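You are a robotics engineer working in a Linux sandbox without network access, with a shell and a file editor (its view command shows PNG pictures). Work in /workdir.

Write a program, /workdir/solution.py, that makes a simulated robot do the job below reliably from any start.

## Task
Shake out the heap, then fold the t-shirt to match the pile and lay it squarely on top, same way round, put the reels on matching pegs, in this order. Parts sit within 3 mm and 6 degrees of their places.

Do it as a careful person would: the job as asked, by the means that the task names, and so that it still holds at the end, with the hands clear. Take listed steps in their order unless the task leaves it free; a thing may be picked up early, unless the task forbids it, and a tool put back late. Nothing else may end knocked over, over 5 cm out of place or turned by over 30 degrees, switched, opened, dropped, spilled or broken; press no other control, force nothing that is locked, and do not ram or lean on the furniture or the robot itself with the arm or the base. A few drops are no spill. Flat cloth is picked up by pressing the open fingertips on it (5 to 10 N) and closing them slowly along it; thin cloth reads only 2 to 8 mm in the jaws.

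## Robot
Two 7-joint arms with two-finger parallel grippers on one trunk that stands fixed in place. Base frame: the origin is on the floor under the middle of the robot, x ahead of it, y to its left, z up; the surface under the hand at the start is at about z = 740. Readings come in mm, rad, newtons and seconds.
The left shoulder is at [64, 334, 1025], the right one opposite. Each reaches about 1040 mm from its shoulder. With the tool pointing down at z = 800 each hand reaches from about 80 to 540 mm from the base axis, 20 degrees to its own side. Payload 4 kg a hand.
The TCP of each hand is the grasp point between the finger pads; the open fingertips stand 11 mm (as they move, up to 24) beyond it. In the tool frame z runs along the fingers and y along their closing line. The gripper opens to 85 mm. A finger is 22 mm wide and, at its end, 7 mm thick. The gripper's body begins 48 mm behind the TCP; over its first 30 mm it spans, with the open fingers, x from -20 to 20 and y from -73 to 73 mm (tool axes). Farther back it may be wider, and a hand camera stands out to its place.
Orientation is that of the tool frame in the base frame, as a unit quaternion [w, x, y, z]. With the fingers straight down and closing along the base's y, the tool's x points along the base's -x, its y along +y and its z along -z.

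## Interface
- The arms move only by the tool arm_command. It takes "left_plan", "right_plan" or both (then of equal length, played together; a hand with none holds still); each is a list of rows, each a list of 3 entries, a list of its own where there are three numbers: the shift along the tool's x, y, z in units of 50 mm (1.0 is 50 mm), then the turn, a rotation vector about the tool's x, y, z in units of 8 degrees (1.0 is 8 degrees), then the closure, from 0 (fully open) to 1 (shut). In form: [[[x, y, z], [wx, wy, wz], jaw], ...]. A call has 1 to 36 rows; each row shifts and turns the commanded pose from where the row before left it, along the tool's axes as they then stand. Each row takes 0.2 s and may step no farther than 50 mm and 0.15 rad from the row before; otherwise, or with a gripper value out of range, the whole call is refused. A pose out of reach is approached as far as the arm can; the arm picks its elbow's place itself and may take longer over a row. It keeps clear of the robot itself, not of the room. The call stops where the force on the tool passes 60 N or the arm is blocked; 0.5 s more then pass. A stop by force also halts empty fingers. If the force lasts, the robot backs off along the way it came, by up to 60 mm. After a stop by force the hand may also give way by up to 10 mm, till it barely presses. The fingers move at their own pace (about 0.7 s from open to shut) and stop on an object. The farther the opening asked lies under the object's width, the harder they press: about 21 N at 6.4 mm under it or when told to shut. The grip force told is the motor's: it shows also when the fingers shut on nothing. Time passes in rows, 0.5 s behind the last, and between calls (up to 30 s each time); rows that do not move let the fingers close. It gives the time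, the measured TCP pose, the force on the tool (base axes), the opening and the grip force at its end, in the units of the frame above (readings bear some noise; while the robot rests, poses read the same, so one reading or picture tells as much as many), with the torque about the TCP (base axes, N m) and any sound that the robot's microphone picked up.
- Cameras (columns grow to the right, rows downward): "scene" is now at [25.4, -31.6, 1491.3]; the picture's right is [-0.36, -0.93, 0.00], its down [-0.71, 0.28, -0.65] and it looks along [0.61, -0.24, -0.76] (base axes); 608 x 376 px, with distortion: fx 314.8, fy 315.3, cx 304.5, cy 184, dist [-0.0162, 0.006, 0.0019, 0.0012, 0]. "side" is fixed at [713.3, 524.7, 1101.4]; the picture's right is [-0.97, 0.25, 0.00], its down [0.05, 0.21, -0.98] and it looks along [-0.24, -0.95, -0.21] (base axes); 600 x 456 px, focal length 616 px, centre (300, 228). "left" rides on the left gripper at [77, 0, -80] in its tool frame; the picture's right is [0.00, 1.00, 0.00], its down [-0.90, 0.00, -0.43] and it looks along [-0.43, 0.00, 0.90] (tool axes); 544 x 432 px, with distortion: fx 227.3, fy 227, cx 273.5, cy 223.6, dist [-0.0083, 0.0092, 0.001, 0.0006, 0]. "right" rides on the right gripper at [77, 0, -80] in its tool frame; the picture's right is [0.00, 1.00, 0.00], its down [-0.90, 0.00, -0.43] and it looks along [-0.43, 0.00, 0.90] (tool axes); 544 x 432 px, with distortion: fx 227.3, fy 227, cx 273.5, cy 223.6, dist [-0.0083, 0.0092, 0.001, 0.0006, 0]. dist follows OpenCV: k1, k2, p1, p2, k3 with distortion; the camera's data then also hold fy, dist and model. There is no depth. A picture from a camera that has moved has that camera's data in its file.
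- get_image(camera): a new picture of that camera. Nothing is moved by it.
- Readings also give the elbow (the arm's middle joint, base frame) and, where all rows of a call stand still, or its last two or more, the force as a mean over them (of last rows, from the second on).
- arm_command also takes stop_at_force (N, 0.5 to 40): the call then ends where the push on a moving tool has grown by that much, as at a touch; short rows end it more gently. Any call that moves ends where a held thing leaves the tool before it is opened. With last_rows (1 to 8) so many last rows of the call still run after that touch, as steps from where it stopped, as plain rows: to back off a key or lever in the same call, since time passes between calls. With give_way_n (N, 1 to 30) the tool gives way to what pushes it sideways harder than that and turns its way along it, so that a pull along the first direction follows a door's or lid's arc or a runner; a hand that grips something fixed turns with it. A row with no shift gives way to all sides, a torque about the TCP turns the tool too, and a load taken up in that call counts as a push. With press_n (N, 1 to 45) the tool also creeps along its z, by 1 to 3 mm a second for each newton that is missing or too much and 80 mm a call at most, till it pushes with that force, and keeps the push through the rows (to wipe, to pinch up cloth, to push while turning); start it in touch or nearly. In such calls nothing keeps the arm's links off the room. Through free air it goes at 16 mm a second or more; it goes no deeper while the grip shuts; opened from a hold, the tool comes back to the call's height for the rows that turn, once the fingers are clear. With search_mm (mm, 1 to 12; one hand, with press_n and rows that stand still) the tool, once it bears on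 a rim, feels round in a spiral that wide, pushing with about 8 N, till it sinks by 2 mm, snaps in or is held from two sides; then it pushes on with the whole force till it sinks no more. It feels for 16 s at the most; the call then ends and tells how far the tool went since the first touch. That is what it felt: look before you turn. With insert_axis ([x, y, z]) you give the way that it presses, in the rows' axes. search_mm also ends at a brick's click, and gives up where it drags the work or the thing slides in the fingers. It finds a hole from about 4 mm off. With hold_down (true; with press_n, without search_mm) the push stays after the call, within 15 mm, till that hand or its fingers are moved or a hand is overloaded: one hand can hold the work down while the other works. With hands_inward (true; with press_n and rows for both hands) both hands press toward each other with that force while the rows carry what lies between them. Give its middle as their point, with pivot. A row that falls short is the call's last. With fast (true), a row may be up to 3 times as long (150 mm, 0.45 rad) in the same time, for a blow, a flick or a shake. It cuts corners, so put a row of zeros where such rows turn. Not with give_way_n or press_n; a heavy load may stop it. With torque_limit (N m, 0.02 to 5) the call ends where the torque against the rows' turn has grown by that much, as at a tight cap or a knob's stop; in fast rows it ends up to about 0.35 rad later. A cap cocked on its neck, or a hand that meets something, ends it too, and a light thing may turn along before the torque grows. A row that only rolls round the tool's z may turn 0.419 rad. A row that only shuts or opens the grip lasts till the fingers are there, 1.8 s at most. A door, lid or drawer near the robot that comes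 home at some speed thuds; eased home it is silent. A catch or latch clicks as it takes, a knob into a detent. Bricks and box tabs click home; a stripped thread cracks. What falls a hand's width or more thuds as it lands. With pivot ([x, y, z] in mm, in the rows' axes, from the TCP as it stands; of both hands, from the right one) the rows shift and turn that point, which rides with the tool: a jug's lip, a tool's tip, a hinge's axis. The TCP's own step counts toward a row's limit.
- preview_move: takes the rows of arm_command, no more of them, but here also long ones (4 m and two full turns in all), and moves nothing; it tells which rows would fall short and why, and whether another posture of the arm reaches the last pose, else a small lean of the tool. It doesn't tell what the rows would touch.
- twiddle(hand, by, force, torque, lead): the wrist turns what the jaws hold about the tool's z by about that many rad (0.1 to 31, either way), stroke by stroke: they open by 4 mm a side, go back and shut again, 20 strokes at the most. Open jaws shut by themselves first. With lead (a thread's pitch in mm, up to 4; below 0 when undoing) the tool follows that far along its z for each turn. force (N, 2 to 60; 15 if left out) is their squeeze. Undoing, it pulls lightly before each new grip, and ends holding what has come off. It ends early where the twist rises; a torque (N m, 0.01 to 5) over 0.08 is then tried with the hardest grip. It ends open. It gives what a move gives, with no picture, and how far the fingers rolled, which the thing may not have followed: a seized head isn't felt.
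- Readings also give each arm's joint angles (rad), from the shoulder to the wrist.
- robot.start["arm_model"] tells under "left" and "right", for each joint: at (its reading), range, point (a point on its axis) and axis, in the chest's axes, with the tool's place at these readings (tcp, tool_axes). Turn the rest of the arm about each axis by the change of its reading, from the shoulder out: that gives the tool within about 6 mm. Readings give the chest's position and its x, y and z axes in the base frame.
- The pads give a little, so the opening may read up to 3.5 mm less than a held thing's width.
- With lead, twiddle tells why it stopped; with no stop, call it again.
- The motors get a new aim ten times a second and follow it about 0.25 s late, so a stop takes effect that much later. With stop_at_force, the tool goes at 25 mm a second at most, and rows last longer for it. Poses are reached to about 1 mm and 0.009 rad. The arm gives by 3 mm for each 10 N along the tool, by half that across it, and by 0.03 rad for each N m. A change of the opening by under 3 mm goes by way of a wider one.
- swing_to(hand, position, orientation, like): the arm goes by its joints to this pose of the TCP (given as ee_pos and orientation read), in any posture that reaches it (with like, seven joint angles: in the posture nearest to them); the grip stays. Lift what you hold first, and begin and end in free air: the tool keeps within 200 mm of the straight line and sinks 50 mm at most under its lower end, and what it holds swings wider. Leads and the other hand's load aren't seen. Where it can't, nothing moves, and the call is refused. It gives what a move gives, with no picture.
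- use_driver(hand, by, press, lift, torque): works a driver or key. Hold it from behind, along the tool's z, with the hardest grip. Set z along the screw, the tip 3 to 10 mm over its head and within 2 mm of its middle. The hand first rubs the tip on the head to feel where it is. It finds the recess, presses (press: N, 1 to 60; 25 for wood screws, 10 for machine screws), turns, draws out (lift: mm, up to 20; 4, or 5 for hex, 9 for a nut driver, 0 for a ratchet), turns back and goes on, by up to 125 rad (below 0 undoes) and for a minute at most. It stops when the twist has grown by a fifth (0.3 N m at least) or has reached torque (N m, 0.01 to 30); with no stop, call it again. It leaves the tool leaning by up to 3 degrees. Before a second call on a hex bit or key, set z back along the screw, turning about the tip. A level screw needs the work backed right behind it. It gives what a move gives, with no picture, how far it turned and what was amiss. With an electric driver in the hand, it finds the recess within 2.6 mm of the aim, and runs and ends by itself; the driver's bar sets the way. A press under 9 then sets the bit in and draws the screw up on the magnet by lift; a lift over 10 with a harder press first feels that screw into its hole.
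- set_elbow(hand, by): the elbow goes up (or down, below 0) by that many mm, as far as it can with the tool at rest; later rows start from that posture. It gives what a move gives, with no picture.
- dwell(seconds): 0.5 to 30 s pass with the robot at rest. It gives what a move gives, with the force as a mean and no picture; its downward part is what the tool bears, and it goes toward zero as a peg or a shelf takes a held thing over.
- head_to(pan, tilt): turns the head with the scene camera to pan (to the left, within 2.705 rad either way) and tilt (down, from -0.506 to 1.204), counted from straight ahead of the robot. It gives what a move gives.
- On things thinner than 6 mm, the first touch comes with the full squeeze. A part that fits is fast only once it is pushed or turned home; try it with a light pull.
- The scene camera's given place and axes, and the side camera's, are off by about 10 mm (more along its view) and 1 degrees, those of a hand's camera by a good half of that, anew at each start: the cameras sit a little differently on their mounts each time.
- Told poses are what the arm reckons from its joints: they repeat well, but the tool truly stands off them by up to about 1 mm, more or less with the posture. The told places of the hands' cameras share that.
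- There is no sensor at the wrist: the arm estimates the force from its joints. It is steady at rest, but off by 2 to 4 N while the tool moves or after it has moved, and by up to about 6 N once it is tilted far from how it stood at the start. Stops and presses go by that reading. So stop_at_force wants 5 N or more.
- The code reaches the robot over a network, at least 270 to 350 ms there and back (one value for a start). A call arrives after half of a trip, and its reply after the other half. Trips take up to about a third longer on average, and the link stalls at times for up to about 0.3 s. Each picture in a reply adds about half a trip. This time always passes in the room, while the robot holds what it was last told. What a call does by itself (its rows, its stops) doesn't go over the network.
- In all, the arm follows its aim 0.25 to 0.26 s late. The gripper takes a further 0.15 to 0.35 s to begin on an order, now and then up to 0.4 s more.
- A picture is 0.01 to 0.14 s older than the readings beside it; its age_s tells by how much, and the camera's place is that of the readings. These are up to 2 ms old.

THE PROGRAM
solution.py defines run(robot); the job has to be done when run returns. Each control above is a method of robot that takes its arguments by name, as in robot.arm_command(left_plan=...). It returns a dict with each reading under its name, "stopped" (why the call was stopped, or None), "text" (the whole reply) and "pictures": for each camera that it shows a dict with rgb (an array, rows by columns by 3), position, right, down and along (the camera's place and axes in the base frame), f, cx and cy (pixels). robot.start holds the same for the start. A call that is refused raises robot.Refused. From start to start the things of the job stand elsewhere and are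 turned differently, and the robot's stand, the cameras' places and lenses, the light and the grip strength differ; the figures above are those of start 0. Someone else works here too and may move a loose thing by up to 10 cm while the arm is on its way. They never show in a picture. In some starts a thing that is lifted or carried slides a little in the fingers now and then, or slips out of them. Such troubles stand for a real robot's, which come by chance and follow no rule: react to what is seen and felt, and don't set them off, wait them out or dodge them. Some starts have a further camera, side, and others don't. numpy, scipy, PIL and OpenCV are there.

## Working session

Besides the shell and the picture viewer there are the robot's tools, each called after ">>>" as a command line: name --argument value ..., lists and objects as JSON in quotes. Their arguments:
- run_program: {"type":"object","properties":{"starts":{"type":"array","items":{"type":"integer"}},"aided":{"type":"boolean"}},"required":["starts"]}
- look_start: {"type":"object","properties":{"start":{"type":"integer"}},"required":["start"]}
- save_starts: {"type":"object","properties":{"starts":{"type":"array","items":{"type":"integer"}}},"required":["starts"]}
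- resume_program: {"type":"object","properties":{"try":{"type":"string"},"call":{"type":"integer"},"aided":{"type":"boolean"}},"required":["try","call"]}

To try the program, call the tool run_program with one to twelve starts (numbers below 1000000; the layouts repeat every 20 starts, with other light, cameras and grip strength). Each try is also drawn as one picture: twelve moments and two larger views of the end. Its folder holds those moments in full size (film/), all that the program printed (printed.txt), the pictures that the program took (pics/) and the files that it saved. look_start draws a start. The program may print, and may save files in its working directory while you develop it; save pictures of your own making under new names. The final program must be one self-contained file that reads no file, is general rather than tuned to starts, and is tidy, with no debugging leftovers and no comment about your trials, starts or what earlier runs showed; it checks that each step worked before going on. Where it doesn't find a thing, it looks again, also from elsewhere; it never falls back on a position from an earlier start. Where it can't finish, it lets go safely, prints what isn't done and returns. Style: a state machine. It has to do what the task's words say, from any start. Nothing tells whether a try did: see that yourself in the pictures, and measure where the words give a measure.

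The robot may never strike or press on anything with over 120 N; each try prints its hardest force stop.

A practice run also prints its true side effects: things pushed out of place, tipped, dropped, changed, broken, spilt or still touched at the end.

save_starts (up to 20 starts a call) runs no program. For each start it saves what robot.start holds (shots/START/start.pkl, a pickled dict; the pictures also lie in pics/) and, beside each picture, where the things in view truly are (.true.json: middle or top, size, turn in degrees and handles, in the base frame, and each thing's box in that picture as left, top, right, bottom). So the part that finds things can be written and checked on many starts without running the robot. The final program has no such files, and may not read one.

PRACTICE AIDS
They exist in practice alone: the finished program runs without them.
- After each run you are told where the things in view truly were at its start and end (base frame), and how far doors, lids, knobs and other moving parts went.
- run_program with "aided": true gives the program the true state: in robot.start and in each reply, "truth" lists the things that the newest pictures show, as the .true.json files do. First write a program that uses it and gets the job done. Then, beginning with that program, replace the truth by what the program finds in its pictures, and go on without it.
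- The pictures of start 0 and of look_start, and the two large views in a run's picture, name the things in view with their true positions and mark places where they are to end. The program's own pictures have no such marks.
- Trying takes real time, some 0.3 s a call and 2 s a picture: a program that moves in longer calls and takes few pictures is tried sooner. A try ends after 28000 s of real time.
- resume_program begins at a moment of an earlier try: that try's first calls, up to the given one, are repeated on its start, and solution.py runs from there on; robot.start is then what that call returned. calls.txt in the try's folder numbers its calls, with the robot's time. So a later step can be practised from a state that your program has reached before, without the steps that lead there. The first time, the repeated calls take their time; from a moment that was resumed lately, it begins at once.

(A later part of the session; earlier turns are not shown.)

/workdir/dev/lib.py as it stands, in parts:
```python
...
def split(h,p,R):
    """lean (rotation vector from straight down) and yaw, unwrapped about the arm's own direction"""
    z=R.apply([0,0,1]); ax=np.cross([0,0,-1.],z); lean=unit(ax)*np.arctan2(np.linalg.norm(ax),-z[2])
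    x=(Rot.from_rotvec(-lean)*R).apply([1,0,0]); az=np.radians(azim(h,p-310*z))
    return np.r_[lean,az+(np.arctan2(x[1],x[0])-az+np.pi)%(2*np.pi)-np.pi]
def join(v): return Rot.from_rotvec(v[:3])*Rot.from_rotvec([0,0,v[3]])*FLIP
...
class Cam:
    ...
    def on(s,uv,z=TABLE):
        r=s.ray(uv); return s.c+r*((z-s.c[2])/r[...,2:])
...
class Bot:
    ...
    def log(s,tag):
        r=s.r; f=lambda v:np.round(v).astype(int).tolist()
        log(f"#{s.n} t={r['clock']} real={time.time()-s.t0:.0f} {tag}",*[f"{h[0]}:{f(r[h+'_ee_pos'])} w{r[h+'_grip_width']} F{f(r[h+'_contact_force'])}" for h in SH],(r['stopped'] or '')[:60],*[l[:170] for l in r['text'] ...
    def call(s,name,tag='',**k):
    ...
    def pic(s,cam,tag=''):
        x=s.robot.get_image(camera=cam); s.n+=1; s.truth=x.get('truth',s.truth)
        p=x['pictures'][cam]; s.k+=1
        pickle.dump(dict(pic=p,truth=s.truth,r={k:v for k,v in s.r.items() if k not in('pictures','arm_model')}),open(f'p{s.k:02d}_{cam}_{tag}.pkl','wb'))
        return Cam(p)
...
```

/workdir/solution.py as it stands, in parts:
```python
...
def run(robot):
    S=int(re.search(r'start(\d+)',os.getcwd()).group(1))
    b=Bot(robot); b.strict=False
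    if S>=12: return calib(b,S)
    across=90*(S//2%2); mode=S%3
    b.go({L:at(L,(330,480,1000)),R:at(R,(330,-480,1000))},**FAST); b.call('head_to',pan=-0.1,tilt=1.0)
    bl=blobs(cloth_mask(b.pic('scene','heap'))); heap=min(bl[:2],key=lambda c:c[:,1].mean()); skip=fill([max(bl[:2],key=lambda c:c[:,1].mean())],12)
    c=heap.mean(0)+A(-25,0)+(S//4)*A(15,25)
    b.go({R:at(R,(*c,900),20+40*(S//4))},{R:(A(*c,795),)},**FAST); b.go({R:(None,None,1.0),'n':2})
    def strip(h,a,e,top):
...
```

View /workdir/v/a.png

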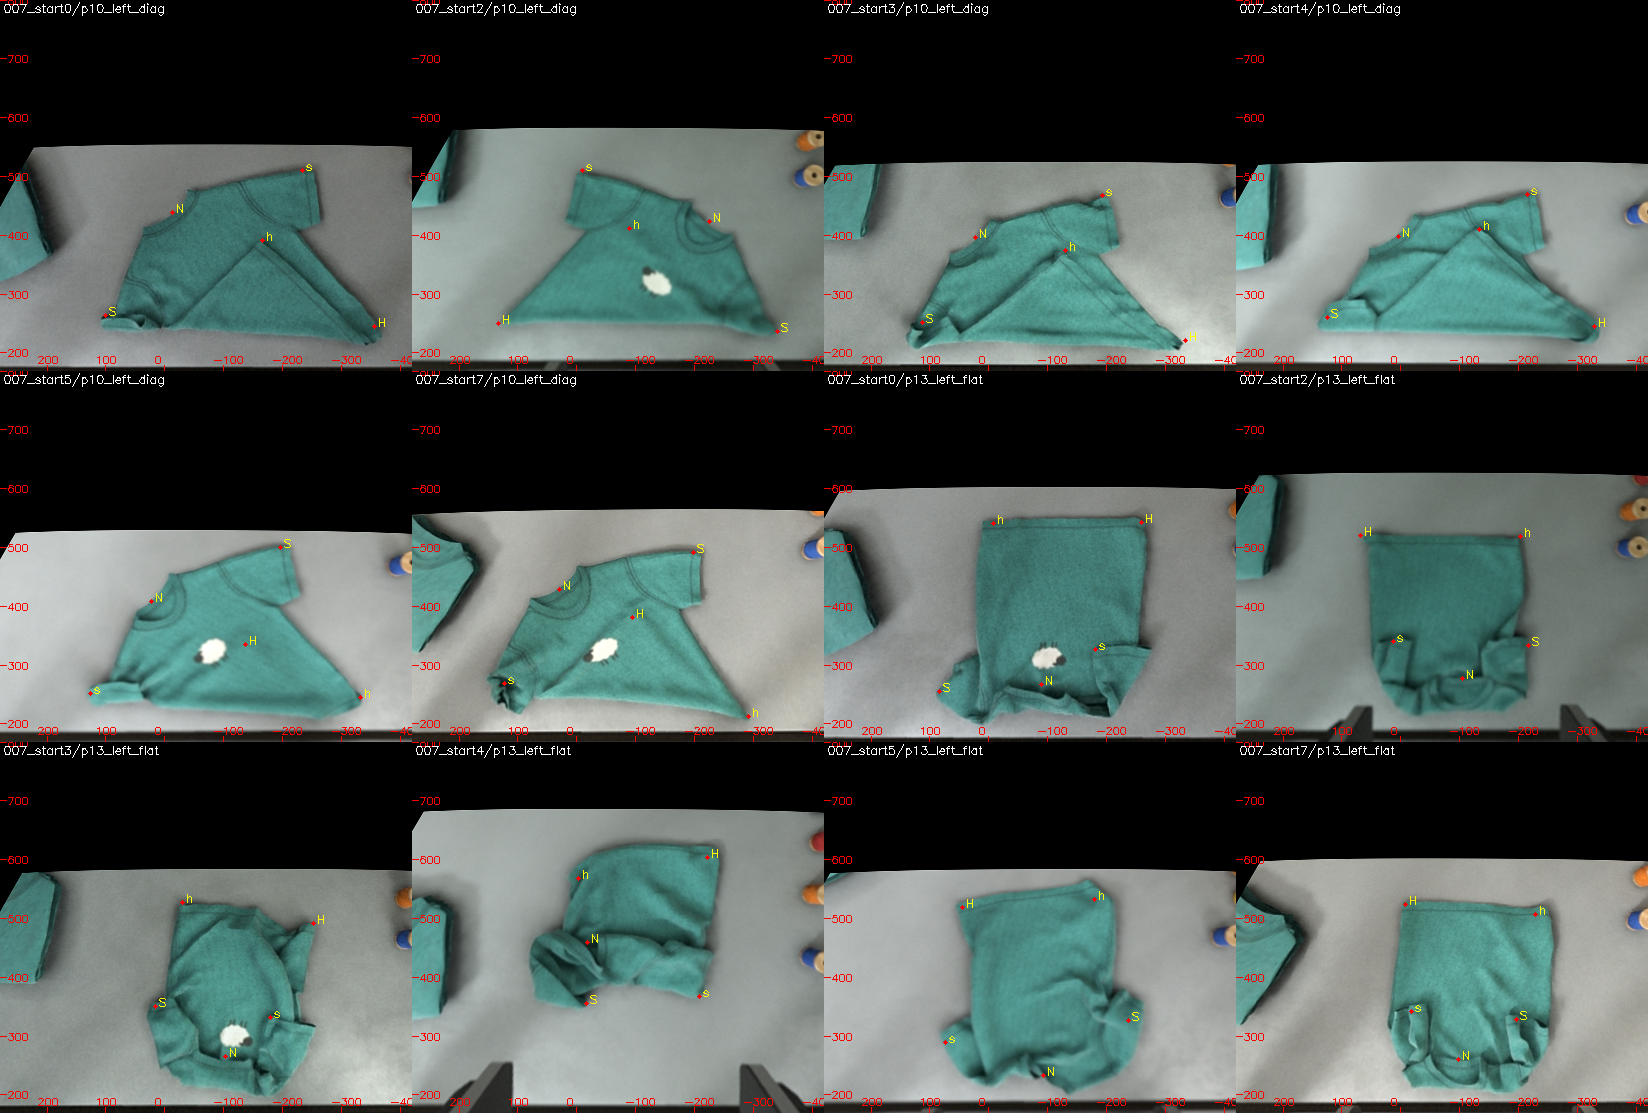

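```bash
cd /workdir; python3 - <<'E'
import pickle,json,glob,numpy as np
for s in (0,3,7,12):
    d=pickle.load(open(f'shots/{s}/start.pkl','rb'))
    print(s,[ (k,d[k]) for k in d if 'chest' in k or 'head' in k or 'ee_pos' in k], list(d['pictures']))
    if s==0:
        print(list(d)); 
        for j in d['arm_model']['left']['joints'] if 'joints' in d['arm_model']['left'] else [d['arm_model']['left']]: print(j)
        print(d['arm_model']['left'].keys())
t=pickle.load(open('runs/007_start12/p14_left_pile0.pkl','rb'))['truth']
for x in t: print(x)
E
python3 dev/show.py v/a.png raw 3 runs/007_start12/p0[1-7]*.pkl runs/007_start12/p1[45]*.pkl
```

```text
0 [('left_ee_pos', [454.7, -68.8, 1110.4]), ('right_ee_pos', [404.6, -593.5, 1099.3]), ('chest position', [0.0, 0.1, 1024.9]), ('chest axes', [[1.0, 0.0, 0.0], [0.0, 1.0, 0.0], [0.0, 0.0, 1.0]]), ('head pan, tilt', [-0.372, 0.862])] ['scene', 'right', 'left', 'side']
['stopped', 'text', 'clock', 'left_ee_pos', 'left_orientation', 'left_contact_force', 'left_ft_torque', 'left_grip_width', 'left_gripper_force', 'left_joint angles', 'left_elbow', 'right_ee_pos', 'right_orientation', 'right_contact_force', 'right_ft_torque', 'right_grip_width', 'right_gripper_force', 'right_joint angles', 'right_elbow', 'chest position', 'chest axes', 'head pan, tilt', 'pictures', 'arm_model']
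{'at': [0.80756, 0.64088, 0.05219, 0.74421, -0.03211, 1.75667, 2.37068], 'range': [[-3.05433, 3.05433], [-2.19911, 2.19911], [-3.05433, 3.05433], [0.03491, 2.53073], [-3.05433, 3.05433], [-2.04204, 2.04204], [-3.05433, 3.05433]], 'point': [[60.0, 330.0, -128.4], [63.9, 333.7, 0.0], [155.5, 247.2, 168.6], [238.0, 151.7, 337.1], [380.4, 4.3, 375.5], [454.9, -68.4, 395.1], [454.8, -68.6, 227.6]], 'axis': [[0.0, 0.0, -1.0], [0.7226, 0.6913, 0.0], [0.4133, -0.4321, 0.8015], [0.6927, 0.7205, 0.0312], [0.7044, -0.6852, 0.1851], [0.6973, 0.7167, -0.0004], [-0.0001, -0.0005, -1.0]], 'slides': [False, False, False, False, False, False, False], 'tcp': [454.8, -68.7, 85.6], 'tool_axes': [[-1.0, 0.0008, 0.0001], [0.0008, 1.0, -0.0005], [-0.0001, -0.0005, -1.0]]}
dict_keys(['at', 'range', 'point', 'axis', 'slides', 'tcp', 'tool_axes'])
3 [('left_ee_pos', [543.1, -0.4, 1069.5]), ('right_ee_pos', [483.0, -574.1, 1044.1]), ('chest position', [0.0, 0.1, 1024.8]), ('chest axes', [[1.0, 0.0, 0.0], [0.0, 1.0, 0.0], [0.0, 0.0, 1.0]]), ('head pan, tilt', [-0.52, 0.747])] ['scene', 'right', 'left', 'side']
7 [('left_ee_pos', [375.3, -24.7, 1019.9]), ('right_ee_pos', [474.0, -584.3, 1004.1]), ('chest position', [-0.1, -0.1, 1024.6]), ('chest axes', [[1.0, 0.0004, 0.0], [-0.0004, 1.0, 0.0], [0.0, 0.0, 1.0]]), ('head pan, tilt', [-0.752, 0.862])] ['scene', 'right', 'left', 'side']
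12 [('left_ee_pos', [375.9, -6.4, 1024.6]), ('right_ee_pos', [420.3, -464.7, 1098.1]), ('chest position', [-0.1, 0.1, 1024.8]), ('chest axes', [[1.0, 0.0, 0.0], [0.0, 1.0, 0.0], [0.0, 0.0, 1.0]]), ('head pan, tilt', [-0.555, 0.979])] ['scene', 'right', 'left', 'side']
{'name': 'mended teal t-shirt', 'centre': [557.0, -112.0, 773.0], 'corners': [[469.0, -169.0, 748.0], [625.0, -191.0, 751.0], [661.0, -71.0, 743.0], [484.0, -36.0, 745.0]], 'top_z': 852.0, 'own_corners': [[459.0, -138.0, 742.0], [550.0, -150.0, 742.0], [630.0, -179.0, 743.0], [516.0, -44.0, 744.0]], 'lies_open': 0.22, 'neck': [659.0, -78.0, 749.0]}
{'name': 'blue darning wool reel', 'centre': [500.0, -414.0, 758.0], 'size': [34.0, 34.0, 36.0], 'yaw': -110.0, 'tilt': 0, 'foot_top_z': [740.0, 776.0]}
{'name': 'green darning wool reel', 'centre': [633.0, -567.0, 758.0], 'size': [34.0, 34.0, 36.0], 'yaw': -72.0, 'tilt': 0, 'foot_top_z': [740.0, 776.0]}
{'name': 'orange darning wool reel', 'centre': [562.0, -413.0, 758.0], 'size': [34.0, 34.0, 36.0], 'yaw': -104.0, 'tilt': 0, 'foot_top_z': [740.0, 776.0]}
{'name': 'purple darning wool reel', 'centre': [574.0, -509.0, 758.0], 'size': [34.0, 34.0, 36.0], 'yaw': -103.0, 'tilt': 0, 'foot_top_z': [740.0, 776.0]}
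{'name': 'red darning wool reel', 'centre': [638.0, -427.0, 758.0], 'size': [34.0, 34.0, 36.0], 'yaw': -87.0, 'tilt': 0, 'foot_top_z': [740.0, 776.0]}
{'name': 'yellow darning wool reel', 'centre': [748.0, -552.0, 758.0], 'size': [34.0, 34.0, 36.0], 'yaw': -72.0, 'tilt': 0, 'foot_top_z': [740.0, 776.0]}
{'name': 'folded teal t-shirt', 'centre': [663.0, 351.0, 770.0], 'size': [180.0, 199.0, 20.0], 'yaw': -87.0, 'tilt': 0, 'foot_top_z': [760.0, 781.0]}
{'name': 'folded teal t-shirt', 'centre': [669.0, 356.0, 750.0], 'size': [180.0, 199.0, 20.0], 'yaw': -90.0, 'tilt': 0, 'foot_top_z': [737.0, 762.0]}
{'name': 'orange grip ring', 'centre': [568.0, 562.0, 750.0], 'size': [50.0, 50.0, 20.0], 'yaw': -90.0, 'tilt': 0, 'foot_top_z': [740.0, 760.0]}
{'name': 'black pressure disc', 'centre': [485.0, 565.0, 747.0], 'size': [33.0, 33.0, 14.0], 'yaw': -90.0, 'tilt': 0, 'foot_top_z': [740.0, 754.0]}
{'name': 'dark green screw cap', 'centre': [620.0, 630.0, 762.0], 'size': [49.0, 49.0, 44.0], 'yaw': -90.0, 'tilt': 0, 'foot_top_z': [740.0, 784.0]}
{'name': 'green punch barrel', 'centre': [515.0, 670.0, 810.0], 'size': [46.0, 53.0, 44.0], 'yaw': -90.0, 'tilt': 0, 'foot_top_z': [788.0, 832.0]}
```

View /workdir/v/a.png

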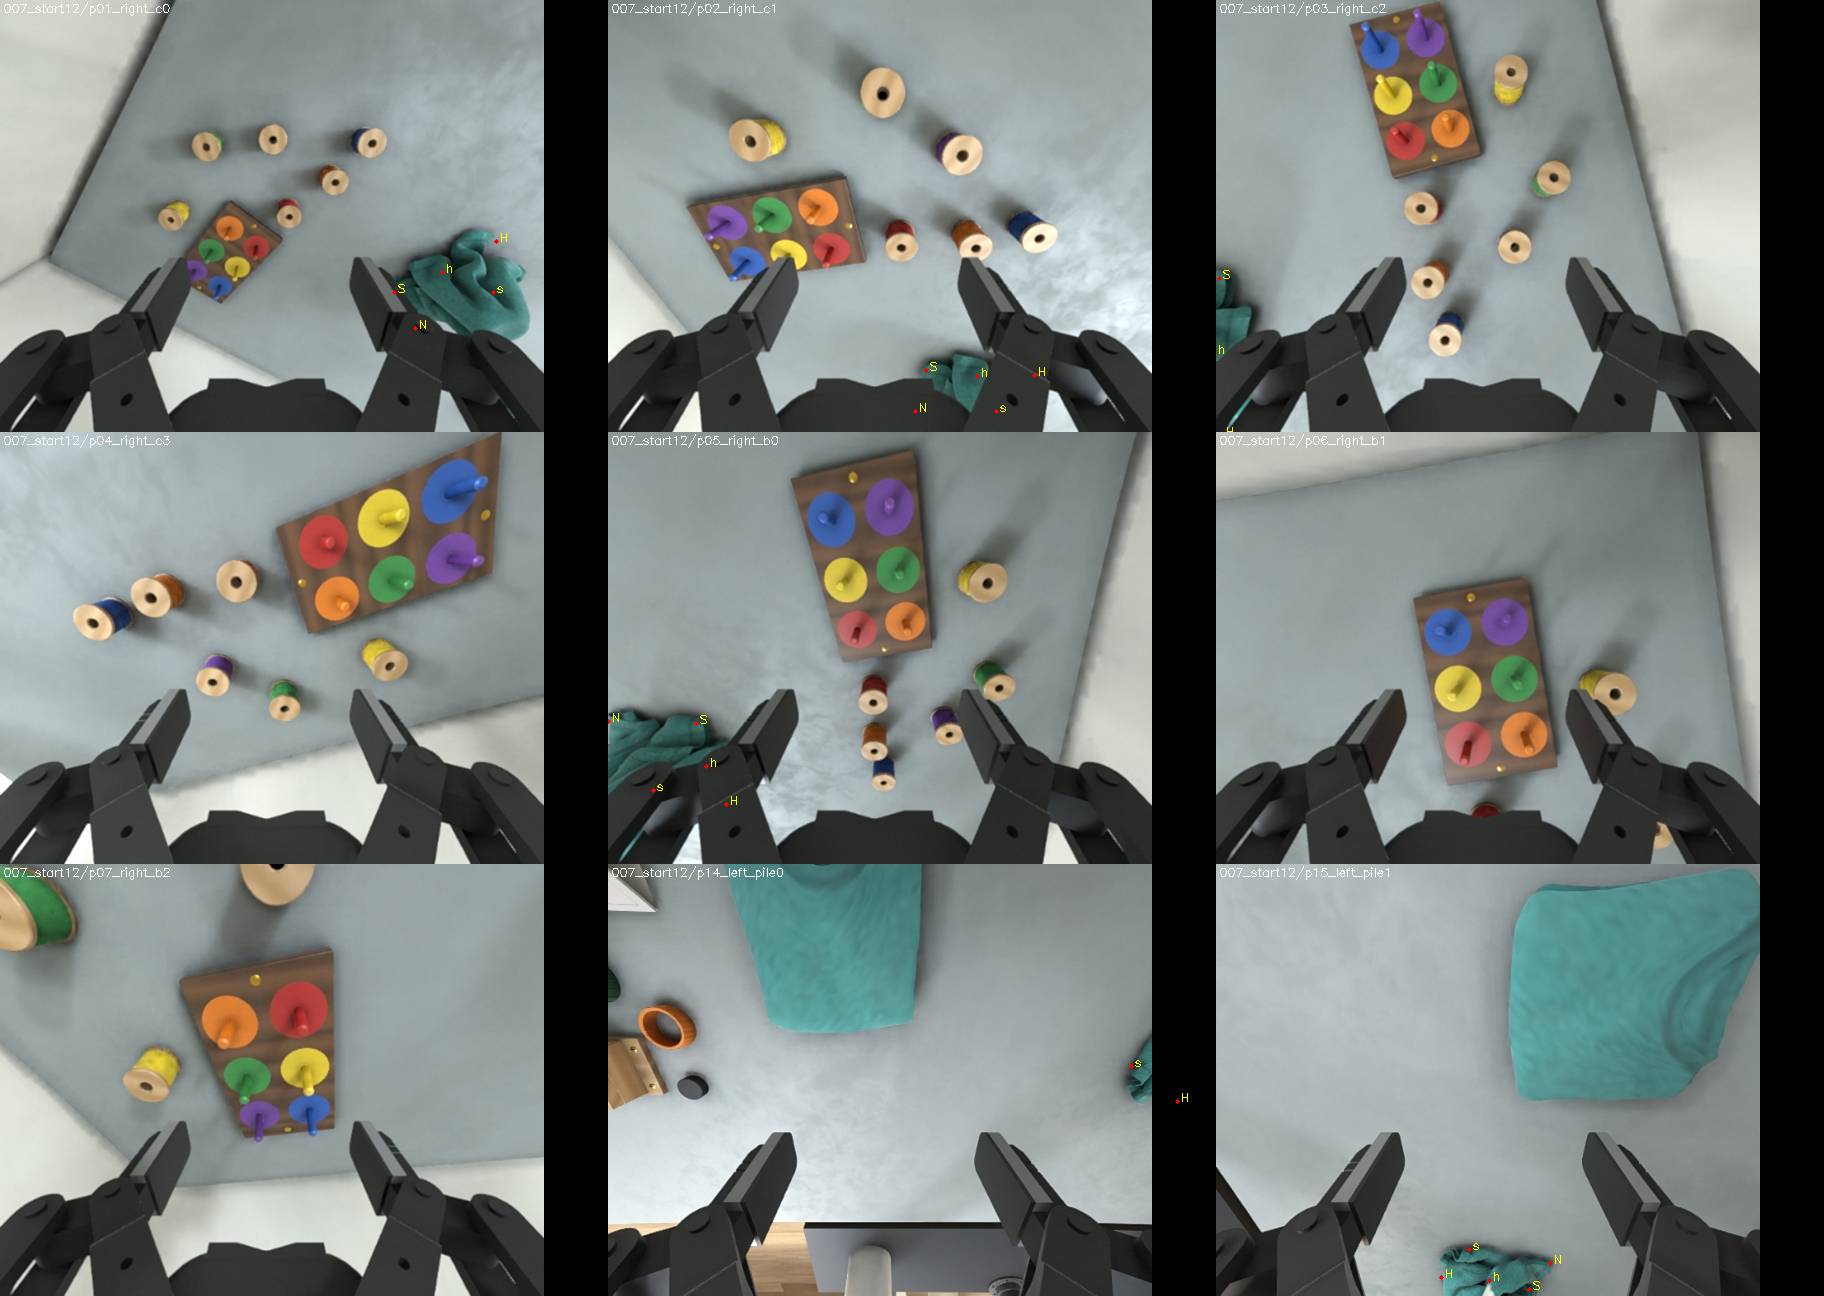

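```bash
mkdir -p /workdir/src && cd /workdir/src && cat > a_motion.py <<'E'
import itertools

import cv2
import numpy as np
from scipy.optimize import least_squares
from scipy.spatial import cKDTree
from scipy.spatial.transform import Rotation

# Millimetres and degrees in the base frame, unless said otherwise.
LEFT, RIGHT = "left", "right"
HANDS = (LEFT, RIGHT)
TABLE = 740.0
SHOULDER = {LEFT: np.array([60.0, 330.0, 1025.0]), RIGHT: np.array([60.0, -330.0, 1025.0])}
UPPER_ARM, FOREARM, WRIST_TO_TIP = 421.0, 314.0, 334.0
TCP_TO_TIP = 24.3
FULL_OPENING = 85.0
REST = {LEFT: (330.0, 430.0, 980.0), RIGHT: (330.0, -430.0, 980.0)}
TOOL_DOWN = Rotation.from_euler("x", 180, degrees=True)

# Balls (x, y, z from the fingertips in tool axes, radius) that cover a hand.
HAND_BALLS = np.array([
    (0, 14, -20, 16), (0, -14, -20, 16), (0, 34, -68, 26), (0, -34, -68, 26), (0, 26, -108, 38),
    (0, -26, -108, 38), (0, 0, -160, 48), (77, 0, -122, 40), (-35, 0, -175, 40), (55, 0, -190, 42),
    (0, 0, -225, 48), (0, 0, -280, 50), (0, 0, -334, 56)], float)
TRUNK_BALLS = np.array([(0, 0, z, 125) for z in (800, 920, 1040, 1160, 1280, 1400, 1500)], float)

# Paces as (mm, rad) for each row.
GENTLE, BRISK, FAST = (48.0, 0.145), (80.0, 0.26), (130.0, 0.40)


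class Setback(Exception):
    """A step did not have its effect."""


def vec(*values):
    return np.hstack(values).astype(float)


def unit(v):
    return v / (np.linalg.norm(v, axis=-1, keepdims=True) + 1e-9)


def length(v):
    return np.linalg.norm(v, axis=-1)


def bearing(v):
    return np.degrees(np.arctan2(v[..., 1], v[..., 0]))


def towards(angle):
    a = np.radians(angle)
    return np.stack([np.cos(a), np.sin(a)], -1)


def wrap(angle, period=360.0):
    return (angle + period / 2) % period - period / 2


def turned(points, angle):
    c, s = towards(angle)
    return np.asarray(points, float) @ np.array([[c, s], [-s, c]])


# ---------------------------------------------------------------------------------------------
# Arms. A pose is (x, y, z, lean x, lean y, yaw): the place of the shut fingertips, how far and
# which way the fingers point off the vertical, and the side that the hand's camera is on.
# ---------------------------------------------------------------------------------------------

def rotation_of(pose):
    a = np.radians(pose[..., 3:])
    swing = np.stack([a[..., 1], -a[..., 0], 0 * a[..., 0]], -1)
    return Rotation.from_rotvec(swing) * Rotation.from_rotvec(a[..., 2:] * [0, 0, 1]) * TOOL_DOWN


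def arm_bearing(hand, pose):
    return bearing(pose[..., :3] - WRIST_TO_TIP * rotation_of(pose).apply([0, 0, 1]) - SHOULDER[hand])


def unwound(hand, pose):
    """The same pose with its yaw counted the way the wrist's roll joint reaches it."""
    middle = arm_bearing(hand, pose)
    return vec(pose[:5], middle + wrap(pose[5] - middle))


def tip_rise(opening):
    """How far the fingertips draw back when they open this wide."""
    return 56 * (1 - np.sqrt(1 - (max(opening / 2 - 6.2, 0) / 56) ** 2))


def arm_shape(hand, poses):
    """For each pose, the balls that cover the arm and a cost that grows near the arm's limits."""
    axes = rotation_of(poses).as_matrix()
    centres = poses[:, None, :3] + np.einsum("nij,kj->nki", axes, HAND_BALLS[:, :3])
    wrist, shoulder = centres[:, -1], SHOULDER[hand]
    span = length(wrist - shoulder)
    along = unit(wrist - shoulder)
    upward = unit(vec(0, 0, 1) - along * along[:, 2:])
    run = np.clip((span ** 2 + UPPER_ARM ** 2 - FOREARM ** 2) / (2 * span), -UPPER_ARM, UPPER_ARM)
    elbow = shoulder + along * run[:, None] + upward * np.sqrt(UPPER_ARM ** 2 - run ** 2)[:, None]
    links = [wrist + (elbow - wrist) * t for t in (0.25, 0.5, 0.75, 1)] + [(elbow + shoulder) / 2]
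    radii = vec(HAND_BALLS[:, 3], np.full(len(links), 54))
    centres = np.concatenate([centres, np.stack(links, 1)], 1)
    balls = np.concatenate([centres, np.broadcast_to(radii[:, None], centres.shape[:2] + (1,))], -1)

    bend = np.degrees(np.arccos(np.clip(np.sum(unit(wrist - elbow) * axes[:, :, 2], -1), -1, 1)))
    roll = np.abs(poses[:, 5] - bearing(along))
    lowest = (balls[:, 4:, 2] - balls[:, 4:, 3]).min(1)
    excess = [(span - 706) / 2, (300 - span) / 5, (bend - 104) / 2, (roll - 145) / 3,
              (TABLE + 35 - lowest) / 3, (15 - clearance(balls, TRUNK_BALLS)) / 6]
    return balls, sum(np.maximum(e, 0) ** 2 for e in excess)


def clearance(balls, others):
    gaps = length(balls[:, :, None, :3] - others[:, :3]) - balls[:, :, None, 3] - others[:, 3]
    return gaps.min((1, 2))


FREE_LEANS = np.vstack([np.zeros((1, 2))] + [
    tilt * towards(np.arange(0, 360, 20.0)) for tilt in (7, 14, 21, 28, 36, 44, 52, 62, 74)])


def settle(aims, level=False, before=None, beside=None):
    """Leans the aimed poses as little as reach and the room between the arms allow.

    With level, both fingertips of a hand stay at one height. beside is the pose of a hand that
    stays where it is. Returns the poses and their cost."""
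    options = {}
    for hand, aim in aims.items():
        leans = np.arange(-56, 57, 4.0)[:, None] * towards(aim[5]) if level else np.vstack([aim[3:5], FREE_LEANS])
        poses = np.tile(aim, (len(leans), 1))
        poses[:, 3:5] = leans
        balls, cost = arm_shape(hand, poses)
        cost += (length(leans - aim[3:5]) / 20) ** 2
        if before:
            cost += (length(leans - before[hand][3:5]) / 40) ** 2
        options[hand] = poses, balls, cost
    for hand, pose in (beside or {}).items():
        options[hand] = pose[None], arm_shape(hand, pose[None])[0], np.zeros(1)
    picks = {hand: np.argmin(option[2]) for hand, option in options.items()}
    crowding = 0.0
    if len(options) == 2:
        for hand, other in [HANDS, HANDS[::-1]] * 2:
            gap = clearance(options[hand][1], options[other][1][picks[other]])
            crowded = (np.maximum(40 - gap, 0) / 12) ** 2 + (np.maximum(15 - gap, 0) / 3) ** 2
            picks[hand] = np.argmin(options[hand][2] + crowded)
            crowding = crowded[picks[hand]]
    poses = {hand: options[hand][0][picks[hand]] for hand in aims}
    return poses, crowding + sum(options[hand][2][picks[hand]] for hand in aims)


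def reach_for(hand, place, yaw=None, lean=(0, 0), beside=None):
    """A pose of one hand at this place; the camera faces outward unless a yaw is given."""
    place = np.asarray(place, float)
    aim = vec(place, lean, bearing(place - SHOULDER[hand]) if yaw is None else yaw)
    return settle({hand: unwound(hand, aim)}, beside=beside)[0][hand]


def shifted(poses, *shift):
    return {hand: pose + vec(*shift, 0, 0, 0) for hand, pose in poses.items()}


class Arms:
    """Moves the hands through poses and keeps the latest readings."""

    def __init__(self, robot):
        self.robot = robot
        self.readings = robot.start
        self.opening = {h: 0.0 if self.width(h) < 12 else self.width(h) for h in HANDS}

    def width(self, hand):
        return self.readings[hand + "_grip_width"]

    def force(self, hand):
        return np.array(self.readings[hand + "_contact_force"], float)

    def rotation(self, hand):
        w, x, y, z = self.readings[hand + "_orientation"]
        return Rotation.from_quat([x, y, z, w])

    def pose(self, hand):
        rotation = self.rotation(hand)
        fingers = rotation.apply([0, 0, 1])
        lean = unit(fingers[:2]) * np.degrees(np.arctan2(length(fingers[:2]), -fingers[2]))
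        twist = TOOL_DOWN * rotation_of(vec(0, 0, 0, lean, 0)).inv() * rotation
        tip = self.readings[hand + "_ee_pos"] + TCP_TO_TIP * fingers
        return unwound(hand, vec(tip, lean, bearing(twist.apply([1, 0, 0]))))

    def poses(self, hands=HANDS):
        return {hand: self.pose(hand) for hand in hands}

    def move(self, *stops, pace=GENTLE, **options):
        """Goes through the stops and returns why it ended early, if it did.

        A stop maps hands to poses. It may also hold "open" (mm, for the hands that it names),
        "rows" (the least number of rows) and its own "pace"."""
        hands = [h for h in HANDS if any(h in stop for stop in stops)]
        last, plans = self.poses(hands), {hand: [] for hand in hands}
        for stop in stops:
            goal = {h: last[h] if stop.get(h) is None else unwound(h, stop[h]) for h in hands}
            self.opening.update({h: stop["open"] for h in hands if h in stop and "open" in stop})
            for count in itertools.count(stop.get("rows", 1)):
                steps = {h: self._steps(last[h], goal[h], count) for h in hands}
                step, turn = stop.get("pace", pace)
                if all(length(s).max() <= step and length(t).max() <= turn for s, t in steps.values()):
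                    break
            for hand, (shifts, turns) in steps.items():
                closure = float(np.clip(1 - self.opening[hand] / FULL_OPENING, 0, 1))
                plans[hand] += [[(s / 50).tolist(), (np.degrees(t) / 8).tolist(), closure]
                                for s, t in zip(shifts, turns)]
            last = goal
        if any(stop.get("pace", pace)[0] > GENTLE[0] for stop in stops):
            options["fast"] = True
        for first in range(0, len(plans[hands[0]]), 36):
            rows = {hand + "_plan": plan[first:first + 36] for hand, plan in plans.items()}
            self.readings = self.robot.arm_command(**rows, **options)
            if self.readings["stopped"]:
                return self.readings["stopped"]
        if any(length(self.pose(h)[:3] - last[h][:3]) > 15 for h in hands) and "press_n" not in options:
            return "a hand fell short of its aim"
        return None

    @staticmethod
    def _steps(start, goal, count):
        poses = np.linspace(start, goal, count + 1)
        rotations = rotation_of(poses)
        tcp = poses[:, :3] - TCP_TO_TIP * rotations.apply([0, 0, 1])
        back = rotations[:-1].inv()
        return back.apply(np.diff(tcp, axis=0)), (back * rotations[1:]).as_rotvec()

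    def set_opening(self, hands, opening):
        self.move({**dict.fromkeys(hands), "open": opening})

    def turn_head(self, pan, tilt):
        self.readings = self.robot.head_to(pan=pan, tilt=tilt)
E
cat > /workdir/dev/hooks.py <<'E'
import os, re, time, pickle
START=int((re.search(r'start(\d+)',os.getcwd()) or [0,0])[1])
def log(*a):
    with open('log.txt','a') as f: print(*a,file=f)
class Spy:
    def __init__(s,robot):
        s._r=robot; s.start=robot.start; s.Refused=robot.Refused; s.n=0; s.k=0; s.t0=time.time(); s.last=robot.start; s.truth=robot.start.get('truth'); s.tag=''
    def shirt(s):
        t=[t for t in s.truth or [] if 'mended' in t['name']]
        return t[0] if t else None
    def __getattr__(s,name):
        def call(**k):
            import sys
            fr=sys._getframe(1); names=[]
            while fr and len(names)<3:
                if fr.f_code.co_name not in('move','<lambda>','run'): names.append(fr.f_code.co_name)
                fr=fr.f_back
            c0=time.process_time()
            try: r=getattr(s._r,name)(**k)
            except s.Refused as e:
                log('REFUSED',name,str(e)[:300]); raise
            s.n+=1; s.truth=r.get('truth') or s.truth
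            if name=='get_image':
                s.k+=1; cam=k['camera']; fn=f'p{s.k:02d}_{cam}_{s.tag or names[-1]}.pkl'
                pickle.dump(dict(pic=r['pictures'][cam],truth=s.truth,r={k:v for k,v in s.last.items() if k not in('pictures','arm_model')}),open(fn,'wb'))
                log(f'#{s.n}',fn); return r
            if name=='preview_move': return r
            s.last=r; f=lambda v:','.join(str(int(round(x))) for x in v); t=s.shirt()
            hs=[h for h in('left','right') if h+'_plan' in k or k.get('hand')==h]
            log(f"#{s.n} t={r['clock']} R{time.time()-s.t0:.0f} {'<'.join(names[:2])}",*[f"{h[0]}:{f(r[h+'_ee_pos'])} w{r[h+'_grip_width']} F{f(r[h+'_contact_force'])}" for h in hs],(r['stopped'] or '')[:90].replace('the force on the tool changed','F'),*[l[:260] for l in r['text'].split('\n') if 'reach' in l or 'sound' in l or 'meet' in l],
                ('| '+' '.join(f(p) for p in t['own_corners']+[t['neck']])+f" o{t['lies_open']} z{t['top_z']:.0f}") if t else '')
            return r
        return call
E
cat > /workdir/dev/exp8.py <<'E'
TP=dict(H=(130,378),h=(-130,378),S=(-214,110),s=(214,110),N=(0,14))
def run(robot):
    spy=Spy(robot); a=Arms(spy); S=START
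    L,R=LEFT,RIGHT
    def T():
        t=spy.shirt(); return np.array(t['own_corners']+[t['neck']],float)
    def pic(cam,tag): spy.tag=tag; spy.get_image(camera=cam)
    def rest(hs=HANDS): a.move({h:reach_for(h,REST[h]) for h in hs},pace=FAST)
    def look(c,tag,H=400,yaw=0):
        p=vec(c[:2],TABLE+H); d=towards(yaw)
        a.move({L:reach_for(L,REST[L])},pace=FAST) if length(a.pose(L)[:3]-REST[L])>30 else 0
        a.move({R:reach_for(R,p+vec(-25*d,-125),yaw,22*d),'open':85},pace=FAST); pic(R,tag)
    def plan(paths,closings,hands=None):
        """paths: per grip list of (x,y,z,lx,ly,turn)"""
        best=None
        for hs in ([hands] if hands else itertools.permutations(HANDS,len(paths))):
            for sides in itertools.product((90,-90),repeat=len(paths)):
                yaws=[unwound(h,vec(p[0][:5],c+s))[5] for h,p,c,s in zip(hs,paths,closings,sides)]
                out=[];tot=0;prev=None
                for i in range(len(paths[0])):
                    prev,c=settle({h:p[i]+vec(0,0,0,0,0,y) for h,p,y in zip(hs,paths,yaws)},level=i==0,before=prev); out.append(prev); tot+=c
                if best is None or tot<best[0]: best=(tot,out)
        log('plan',round(best[0],1),[{h[0]:np.round(p[3:]).astype(int).tolist() for h,p in o.items()} for o in (best[1][0],best[1][-1])]); return best[1]
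    def pinch(ps,w,top=5):
        cur=a.poses(ps); ps={h:vec(p[:2],TABLE,p[3:]) for h,p in ps.items()}
        a.move({**shifted(ps,0,0,130),'open':w},{**shifted(ps,0,0,top+10),'rows':2},pace=FAST)
        for h in ps: a.move({h:ps[h]-vec(0,0,6,0,0,0),'rows':3},stop_at_force=6)
        a.move({**shifted(a.poses(ps),0,0,1),'open':0},dict.fromkeys(ps))
    def release(hs,sweep=None,w=40):
        a.set_opening(hs,w); ps=a.poses(hs)
        if sweep: ps={h:p+vec(sweep[h],0,0,0,0) for h,p in ps.items()}
        a.move({**ps,'rows':2 if sweep else 1},{**shifted(ps,0,0,40),'rows':1},shifted(ps,0,0,150),pace=FAST)
    def shake(hs):
        ps=a.poses(hs); a.move(*[shifted(ps,0,0,dz) for dz in (-100,-100,0,0,-100,-100,0)],pace=FAST)
    def strip(h,p,q,top):
        y=a.pose(h)[5]; p0=a.pose(h)
        a.move({h:reach_for(h,p0[:3]+vec(0,0,130),y)},{h:reach_for(h,vec(p,top))},pace=BRISK); shake([h])
        a.move(*[{h:reach_for(h,vec(p+(q-p)*t,top+(770-top)*min(1,t/0.9)))} for t in (0.3,0.6,0.9,1)])
    def inward(k):
        C=T()[:,:2]; return unit(C.mean(0)-C[k])
    def corner(k,n,w=42,depth=22): return T()[k,:2]+n*(depth-w/2)
    # calibration views
    c=np.mean([t['centre'] for t in spy.truth if 'reel' in t['name']],0)[:2]
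    rest([L])
    for i,(dx,z,yaw,ln) in enumerate(((0,960,-130,0),(-60,880,-20,25),(20,880,70,0),(-90,1000,-20,22))):
        a.move({R:reach_for(R,vec(c+(dx,0),z),yaw,ln*towards(yaw))},pace=FAST); pic(R,f'c{i}')
    pile=[t for t in spy.truth if 'folded' in t['name']]
    look(T().mean(0)-vec(40,0,0),'heap')
    a.move({R:reach_for(R,(480,120,980),60,30*towards(60))},pace=FAST); pic(R,'pile')
    pile=max([t for t in spy.truth if 'folded' in t['name']],key=lambda t:t['centre'][2]); rest([R])
    c=np.array(spy.shirt()['centre'][:2])+vec(-20,0)+vec(S%3-1,S//3%3-1)*20
    p=reach_for(L,vec(c,771),-40+40*(S%3)); a.move({**shifted({L:p},0,0,130),'open':85},{L:p},pace=FAST); a.set_opening([L],0)
    strip(L,vec(620,-260),vec(340,-10),1130); hp=a.pose(L)[:2]; release([L],w=70); look(vec(430,-110),'strip1')
    k=np.argmax(length(T()[:4,:2]-hp)); n=inward(k); rest([R])
    pinch(plan([[vec(corner(k,n),TABLE,0,0,0)]],[bearing(n)],(L,))[0],42)
    strip(L,vec(620,-260),vec(260,110),1230); hp=a.pose(L)[:2]
    a.move({R:reach_for(R,(480,-220,960),0,(20,0))},pace=FAST); pic(R,'strip2')
    k=np.argmax(length(T()[:4,:2]-hp)); n=inward(k); g=corner(k,n)
    pinch(plan([[vec(g,TABLE,0,0,0)]],[bearing(n)],(R,))[0],42)
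    def lay_path(gap,hang,axis,end,drag,low=10):
        """frames (centre,z) ; hands end at `end`, moving along axis"""
        d=towards(axis); run_=hang+drag
        return [(end-d*run_,TABLE+hang+25),(end-d*run_*0.66,TABLE+hang*0.66),(end-d*run_*0.33,TABLE+hang*0.3),(end-d*25,TABLE+low+12),(end,TABLE+low)]
    gap=min(440,length(g-hp)*1.04+10); ps=a.poses(); prev=None; fr=[]
    for c,z in [(vec(520,-100),1050)]+lay_path(gap,290,180,vec(270,-100),50):
        prev,_=settle({h:vec(c+(0,sg*gap/2),z,0,0,ps[h][5]) for h,sg in((L,1),(R,-1))},before=prev); fr.append(prev)
    a.move(shifted(ps,0,0,130),fr[0],pace=BRISK); shake(HANDS); a.move(*fr[1:]); release(HANDS,{L:vec(-10,25),R:vec(-10,-25)})
    look(vec(400,-100),'diag')
    def spread(ks,ns,gap,hang,axis,end,drag,hands,shaken,tag,closings=None):
        gs=[corner(k,n) for k,n in zip(ks,ns)]; b0=bearing(gs[0]-gs[1]); side=towards(axis+90)
        paths=[[vec(g,TABLE,0,0,0),vec(g,TABLE+130,0,0,0)] for g in gs]
        b1=axis+90; ref=90 if hands[0]==L else -90; turn=wrap(b1-ref)-wrap(b0-ref)
        for c,z in [(vec(470,-100),TABLE+hang+50)]+lay_path(gap,hang,axis,end,drag):
            for p,sg in zip(paths,(1,-1)): p.append(vec(c+sg*side*gap/2,z,0,0,turn))
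        fr=plan(paths,closings or [bearing(n) for n in ns],hands); pinch(fr[0],42)
        a.move(fr[1],fr[2],pace=BRISK)
        if shaken: shake(HANDS)
        pic('scene',tag+'hang')
        a.move({**fr[3],'pace':BRISK},*fr[4:]); release(HANDS,{h:25*unit(towards(axis)+sg*side*0.6) for h,sg in zip(hands,(1,-1))})
        look(T().mean(0),tag)
    C=T()
    if length(C[0]-C[1])<245 or abs(length(C[0]-C[2])-length(C[1]-C[3]))>70 or abs(length(C[0]-C[3])-length(C[1]-C[2]))>70:
        ks=sorted((2,3),key=lambda k:C[k,1]); ns=[unit(C[4,:2]-C[k,:2])*0.5+inward(k) for k in ks]; ns=[unit(n) for n in ns]
        spread(ks,ns,395,290,180,vec(270,-100),40,(R,L),True,'sleeves')
    for rep in range(2):
        C=T(); hands=(L,R) if C[0,1]>C[1,1] else (R,L); axis=0 if hands[0]==L else 180
        e=unit(C[0,:2]-C[1,:2]); m=turned(e,90); m*=np.sign(m@(C[2:,:2].mean(0)-C[0,:2]))
        ns=[unit(m-e),unit(m+e)]
        spread((0,1),ns,232,360,axis,vec(640 if axis==0 else 260,-110),70,hands,(S+rep)%2,f'hem{rep}')
        C=T(); log('FLAT',spy.shirt()['lies_open'],length(C[2]-C[3]),length(C[0]-C[3]),length(C[1]-C[2]))
        if length(C[2]-C[3])>400: break
    else: return
    ax=bearing(C[:2,:2].mean(0)-C[2:4,:2].mean(0)); org=C[:4,:2].mean(0)-towards(ax)*244
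    W=lambda u,d: org+turned((d,u),ax); U=towards(ax+90); D=towards(ax)
    for i,sg in enumerate((1,-1)):
        V=(S+i)%3; uf=83; w=36
        paths=[];cl=[]
        for k,edge in ((0 if sg>0 else 1,0),(3 if sg>0 else 2,1)):
            g=T()[k,:2]+(-D*12 if not edge else D*22-sg*U*14)   # 7 inside the rendered edge
            if V<2: held=g-sg*U*15; tcp=held+sg*U*w/2; cl.append(ax+90)
            else: held=tcp=g-sg*U*4-(D*8 if not edge else 0); cl.append(ax)
            l=(held-org)@U*sg-uf; base=held-sg*U*l
            p=[vec(tcp,TABLE,(sg*U*0 if V<2 else -sg*U*20),0)]
            for th in (40,80,120,155,180):
                t=th/180; ln=(0,35*t,-20+65*t)[V]
                p.append(vec(base+sg*U*l*np.cos(np.radians(th)),TABLE+4+0.8*l*np.sin(np.radians(th))+t*(10+6*i),sg*U*ln,0))
            paths.append(p)
        log('side variant',V); fr=plan(paths,cl); pinch(fr[0],w); a.move(*[{**f,'rows':2} for f in fr[1:]]); pic('scene',f'side{i}held')
        release(HANDS,{h:-sg*U*22 for h in HANDS},30); look(W(0,190),f'side{i}')
    paths=[]; w=44; df=203
    for sg in (1,-1):
        held=W(sg*62,10+30); p=[vec(held-D*w/2,TABLE,0,0,0)]; l=df-40
        for th in (35,70,105,140,165,180):
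            t=th/180; p.append(vec(W(sg*62,df-l*np.cos(np.radians(th))),TABLE+6+0.85*l*np.sin(np.radians(th))+t*20,-D*30*t*(S%2),0))
        paths.append(p)
    fr=plan(paths,[ax,ax]); pinch(fr[0],w,16); a.move(*[{**f,'rows':2} for f in fr[1:]]); pic('scene','halfheld')
    release(HANDS,{h:D*25 for h in HANDS},34); look(W(0,290),'half',330)
    C=T(); t=spy.shirt(); log(t); cs=np.array(t['corners'])[:,:2]; dd=(cs-org)@D; d0,d1=dd.min(),dd.max(); u0=((cs-org)@U).mean()
    V=S//2%4; pa=pile['yaw']+90; pc=np.array(pile['centre'][:2]); log('carry variant',V,pile)
    us=(0,) if V in(0,3) else (60,-60); e=-1 if V<2 else 1
    if len(us)==2 and abs(wrap(pa-ax))>90: pa+=180
    turn=wrap(pa-ax); P=lambda u,d:pc+turned((d,u),pa); w=60; dep=40; half=(d1-d0)/2; paths=[]
    for u in us:
        g=W(u0+u,(d0+d1)/2+e*(half-dep+w/2)); dh=e*(half-dep); ln=-e*towards(pa)*30
        paths.append([vec(g,TABLE,0,0,0),vec(g-e*D*30,TABLE+90,0,0,0),vec(g-e*D*60,TABLE+240,0,0,turn*0.3),vec(P(u,dh-e*190),781+190,ln,turn),vec(P(u,dh-e*110),781+90,ln,turn),vec(P(u,dh-e*30),781+25,ln,turn),vec(P(u,dh),781+10,ln,turn)])
    fr=plan(paths,[ax]*len(us),(L,) if len(us)==1 else None)
    if len(us)==1: rest([R])
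    pinch(fr[0],w,35); a.move(*fr[1:3]); pic('scene','carry'); a.move(fr[3]); pic('scene','carry2'); a.move(*[{**f,'rows':3} for f in fr[4:]]); pic('scene','carry3')
    release(list(fr[0]),{h:e*towards(pa)*15 for h in fr[0]},50); rest([R])
    a.move({L:reach_for(L,vec(pc-(25,0),970),0,(22,0)),'open':85},pace=FAST); pic(L,'end'); log(spy.shirt()); rest([L]); pic('scene','end')
E
cat > /workdir/dev/fake.py <<'E'
# kinematic stand-in for catching slips of the pen before a real run
import pickle,numpy as np,copy
from scipy.spatial.transform import Rotation as Rot
class Fake:
    class Refused(Exception): pass
    def __init__(s,truths,pic):
        s.start=pickle.load(open('/workdir/shots/12/start.pkl','rb')); s.r=dict(s.start); s.truths=truths; s.pic=pic; s.start['truth']=truths(0); s.k=0
    def arm_command(s,**k):
        r=dict(s.r); r['stopped']=None; r['text']=''
        for h in('left','right'):
            if h+'_plan' in k:
                p=np.array(r[h+'_ee_pos'],float); q=r[h+'_orientation']; R=Rot.from_quat([*q[1:],q[0]]); m=3 if k.get('fast') else 1
                assert len(k[h+'_plan'])<=36
                for sh,t,j in k[h+'_plan']:
                    assert np.linalg.norm(sh)<=m and np.linalg.norm(t)*8<=np.degrees(0.15*m),(sh,t)
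                    p=p+R.apply(np.array(sh)*50); R=R*Rot.from_rotvec(np.radians(np.array(t)*8))
                q=R.as_quat(); r[h+'_ee_pos']=p.tolist(); r[h+'_orientation']=[q[3],*q[:3]]; r[h+'_grip_width']=max(3,85*(1-j)); n=len(k[h+'_plan'])
        r['clock']=round(r['clock']+0.2*n+0.9,1); r['truth']=s.truths(s.k); s.r=r; return r
    def head_to(s,**k): return s.r
    def get_image(s,camera): s.k+=1; return dict(s.r,pictures={camera:s.pic},truth=s.truths(s.k))
E
cd /workdir; cat src/a_motion.py dev/hooks.py dev/exp8.py > solution.py
mkdir -p /tmp/f/x_start2 /tmp/f/x_start4; for S in 2 4; do cd /tmp/f/x_start$S; rm -f *; python3 - <<'E'
import sys,pickle,copy,time; sys.path[:0]=['/workdir','/workdir/dev']
from fake import *; import solution
d=pickle.load(open('/workdir/runs/007_start12/p14_left_pile0.pkl','rb'))
def truths(k):
    t=copy.deepcopy(d['truth'])
    if k>=7: t[0].update(own_corners=[[530,-222,742],[469,-124,758],[262,109,773],[520,-114,741]],neck=[414,-44,742])
    if k>=9: t[0].update(own_corners=[[245,-356,742],[391,-166,747],[263,100,746],[511,-234,750]],neck=[439,-14,742])
    if k>=11: t[0].update(own_corners=[[650,20,742],[650,-240,747],[382,-324,746],[382,104,750]],neck=[286,-110,742],corners=[[470,-20,0],[670,-20,0],[670,-200,0],[470,-200,0]])
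    return t
t=time.time(); solution.run(Fake(truths,d['pic'])); print(time.time()-t)
E
done; grep -E "plan|variant" /tmp/f/x_start?/log.txt; tail -2 /tmp/f/x_start4/log.txt | cut -c1-100
```

```text
3.2889211177825928
3.2990972995758057
/tmp/f/x_start2/log.txt:plan 35.5 [{'l': [17, 11, -148]}, {'l': [17, 11, -148]}]
/tmp/f/x_start2/log.txt:plan 0.0 [{'r': [0, 0, 32]}, {'r': [0, 0, 32]}]
/tmp/f/x_start2/log.txt:plan 1.6 [{'r': [0, 0, 43], 'l': [0, 0, 35]}, {'r': [-14, 0, 6], 'l': [0, 0, -1]}]
/tmp/f/x_start2/log.txt:plan 0.2 [{'l': [0, 0, -45], 'r': [0, 0, 45]}, {'l': [0, 0, -45], 'r': [0, 0, 45]}]
/tmp/f/x_start2/log.txt:side variant 2
/tmp/f/x_start2/log.txt:plan 3.4 [{'r': [0, -12, 90], 'l': [0, -20, -90]}, {'r': [0, 45, 90], 'l': [5, 28, -90]}]
/tmp/f/x_start2/log.txt:side variant 0
/tmp/f/x_start2/log.txt:plan 3.4 [{'r': [20, 0, 0], 'l': [12, 0, 0]}, {'r': [0, 0, 0], 'l': [0, 0, 0]}]
/tmp/f/x_start2/log.txt:plan 8.7 [{'l': [0, -24, 90], 'r': [0, -4, -90]}, {'l': [4, -21, 90], 'r': [0, 0, -90]}]
/tmp/f/x_start2/log.txt:carry variant 1 {'name': 'folded teal t-shirt', 'centre': [663.0, 351.0, 770.0], 'size': [180.0, 199.0, 20.0], 'yaw': -87.0, 'tilt': 0, 'foot_top_z': [760.0, 781.0]}
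/tmp/f/x_start2/log.txt:plan 12.5 [{'l': [0, -24, 90], 'r': [0, 0, -90]}, {'l': [34, -12, 93], 'r': [26, 10, -87]}]
/tmp/f/x_start4/log.txt:plan 35.5 [{'l': [17, 11, -148]}, {'l': [17, 11, -148]}]
/tmp/f/x_start4/log.txt:plan 0.0 [{'r': [0, 0, 32]}, {'r': [0, 0, 32]}]
/tmp/f/x_start4/log.txt:plan 1.6 [{'r': [0, 0, 43], 'l': [0, 0, 35]}, {'r': [-14, 0, 6], 'l': [0, 0, -1]}]
/tmp/f/x_start4/log.txt:plan 0.2 [{'l': [0, 0, -45], 'r': [0, 0, 45]}, {'l': [0, 0, -45], 'r': [0, 0, 45]}]
/tmp/f/x_start4/log.txt:side variant 1
/tmp/f/x_start4/log.txt:plan 1.3 [{'r': [0, 0, 0], 'l': [0, 0, 0]}, {'r': [0, 35, 0], 'l': [5, 28, 0]}]
/tmp/f/x_start4/log.txt:side variant 2
/tmp/f/x_start4/log.txt:plan 3.7 [{'r': [0, 20, -90], 'l': [0, -4, -90]}, {'r': [0, -45, -90], 'l': [0, -45, -90]}]
/tmp/f/x_start4/log.txt:plan 8.7 [{'l': [0, -24, 90], 'r': [0, -4, -90]}, {'l': [4, -21, 90], 'r': [0, 0, -90]}]
/tmp/f/x_start4/log.txt:carry variant 2 {'name': 'folded teal t-shirt', 'centre': [663.0, 351.0, 770.0], 'size': [180.0, 199.0, 20.0], 'yaw': -87.0, 'tilt': 0, 'foot_top_z': [760.0, 781.0]}
/tmp/f/x_start4/log.txt:plan 39.1 [{'l': [0, -24, 90], 'r': [0, 0, -90]}, {'l': [-5, 4, 93], 'r': [22, 38, -87]}]
#118 t=179.7 R3 rest<<module> l:330,430,1004 w85.0 F0,0,0  | 650,20,742 650,-240,747 382,-324,746 38
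#119 p24_scene_end.pkl
```

```bash
cd /workdir; sed -i 's/strip(L,vec(620,-260),vec(340,-10),1130)/strip(L,vec(620,-170),vec(320,-30),1130)/' dev/exp8.py; cat src/a_motion.py dev/hooks.py dev/exp8.py > solution.py
```

```text
(no output)
```

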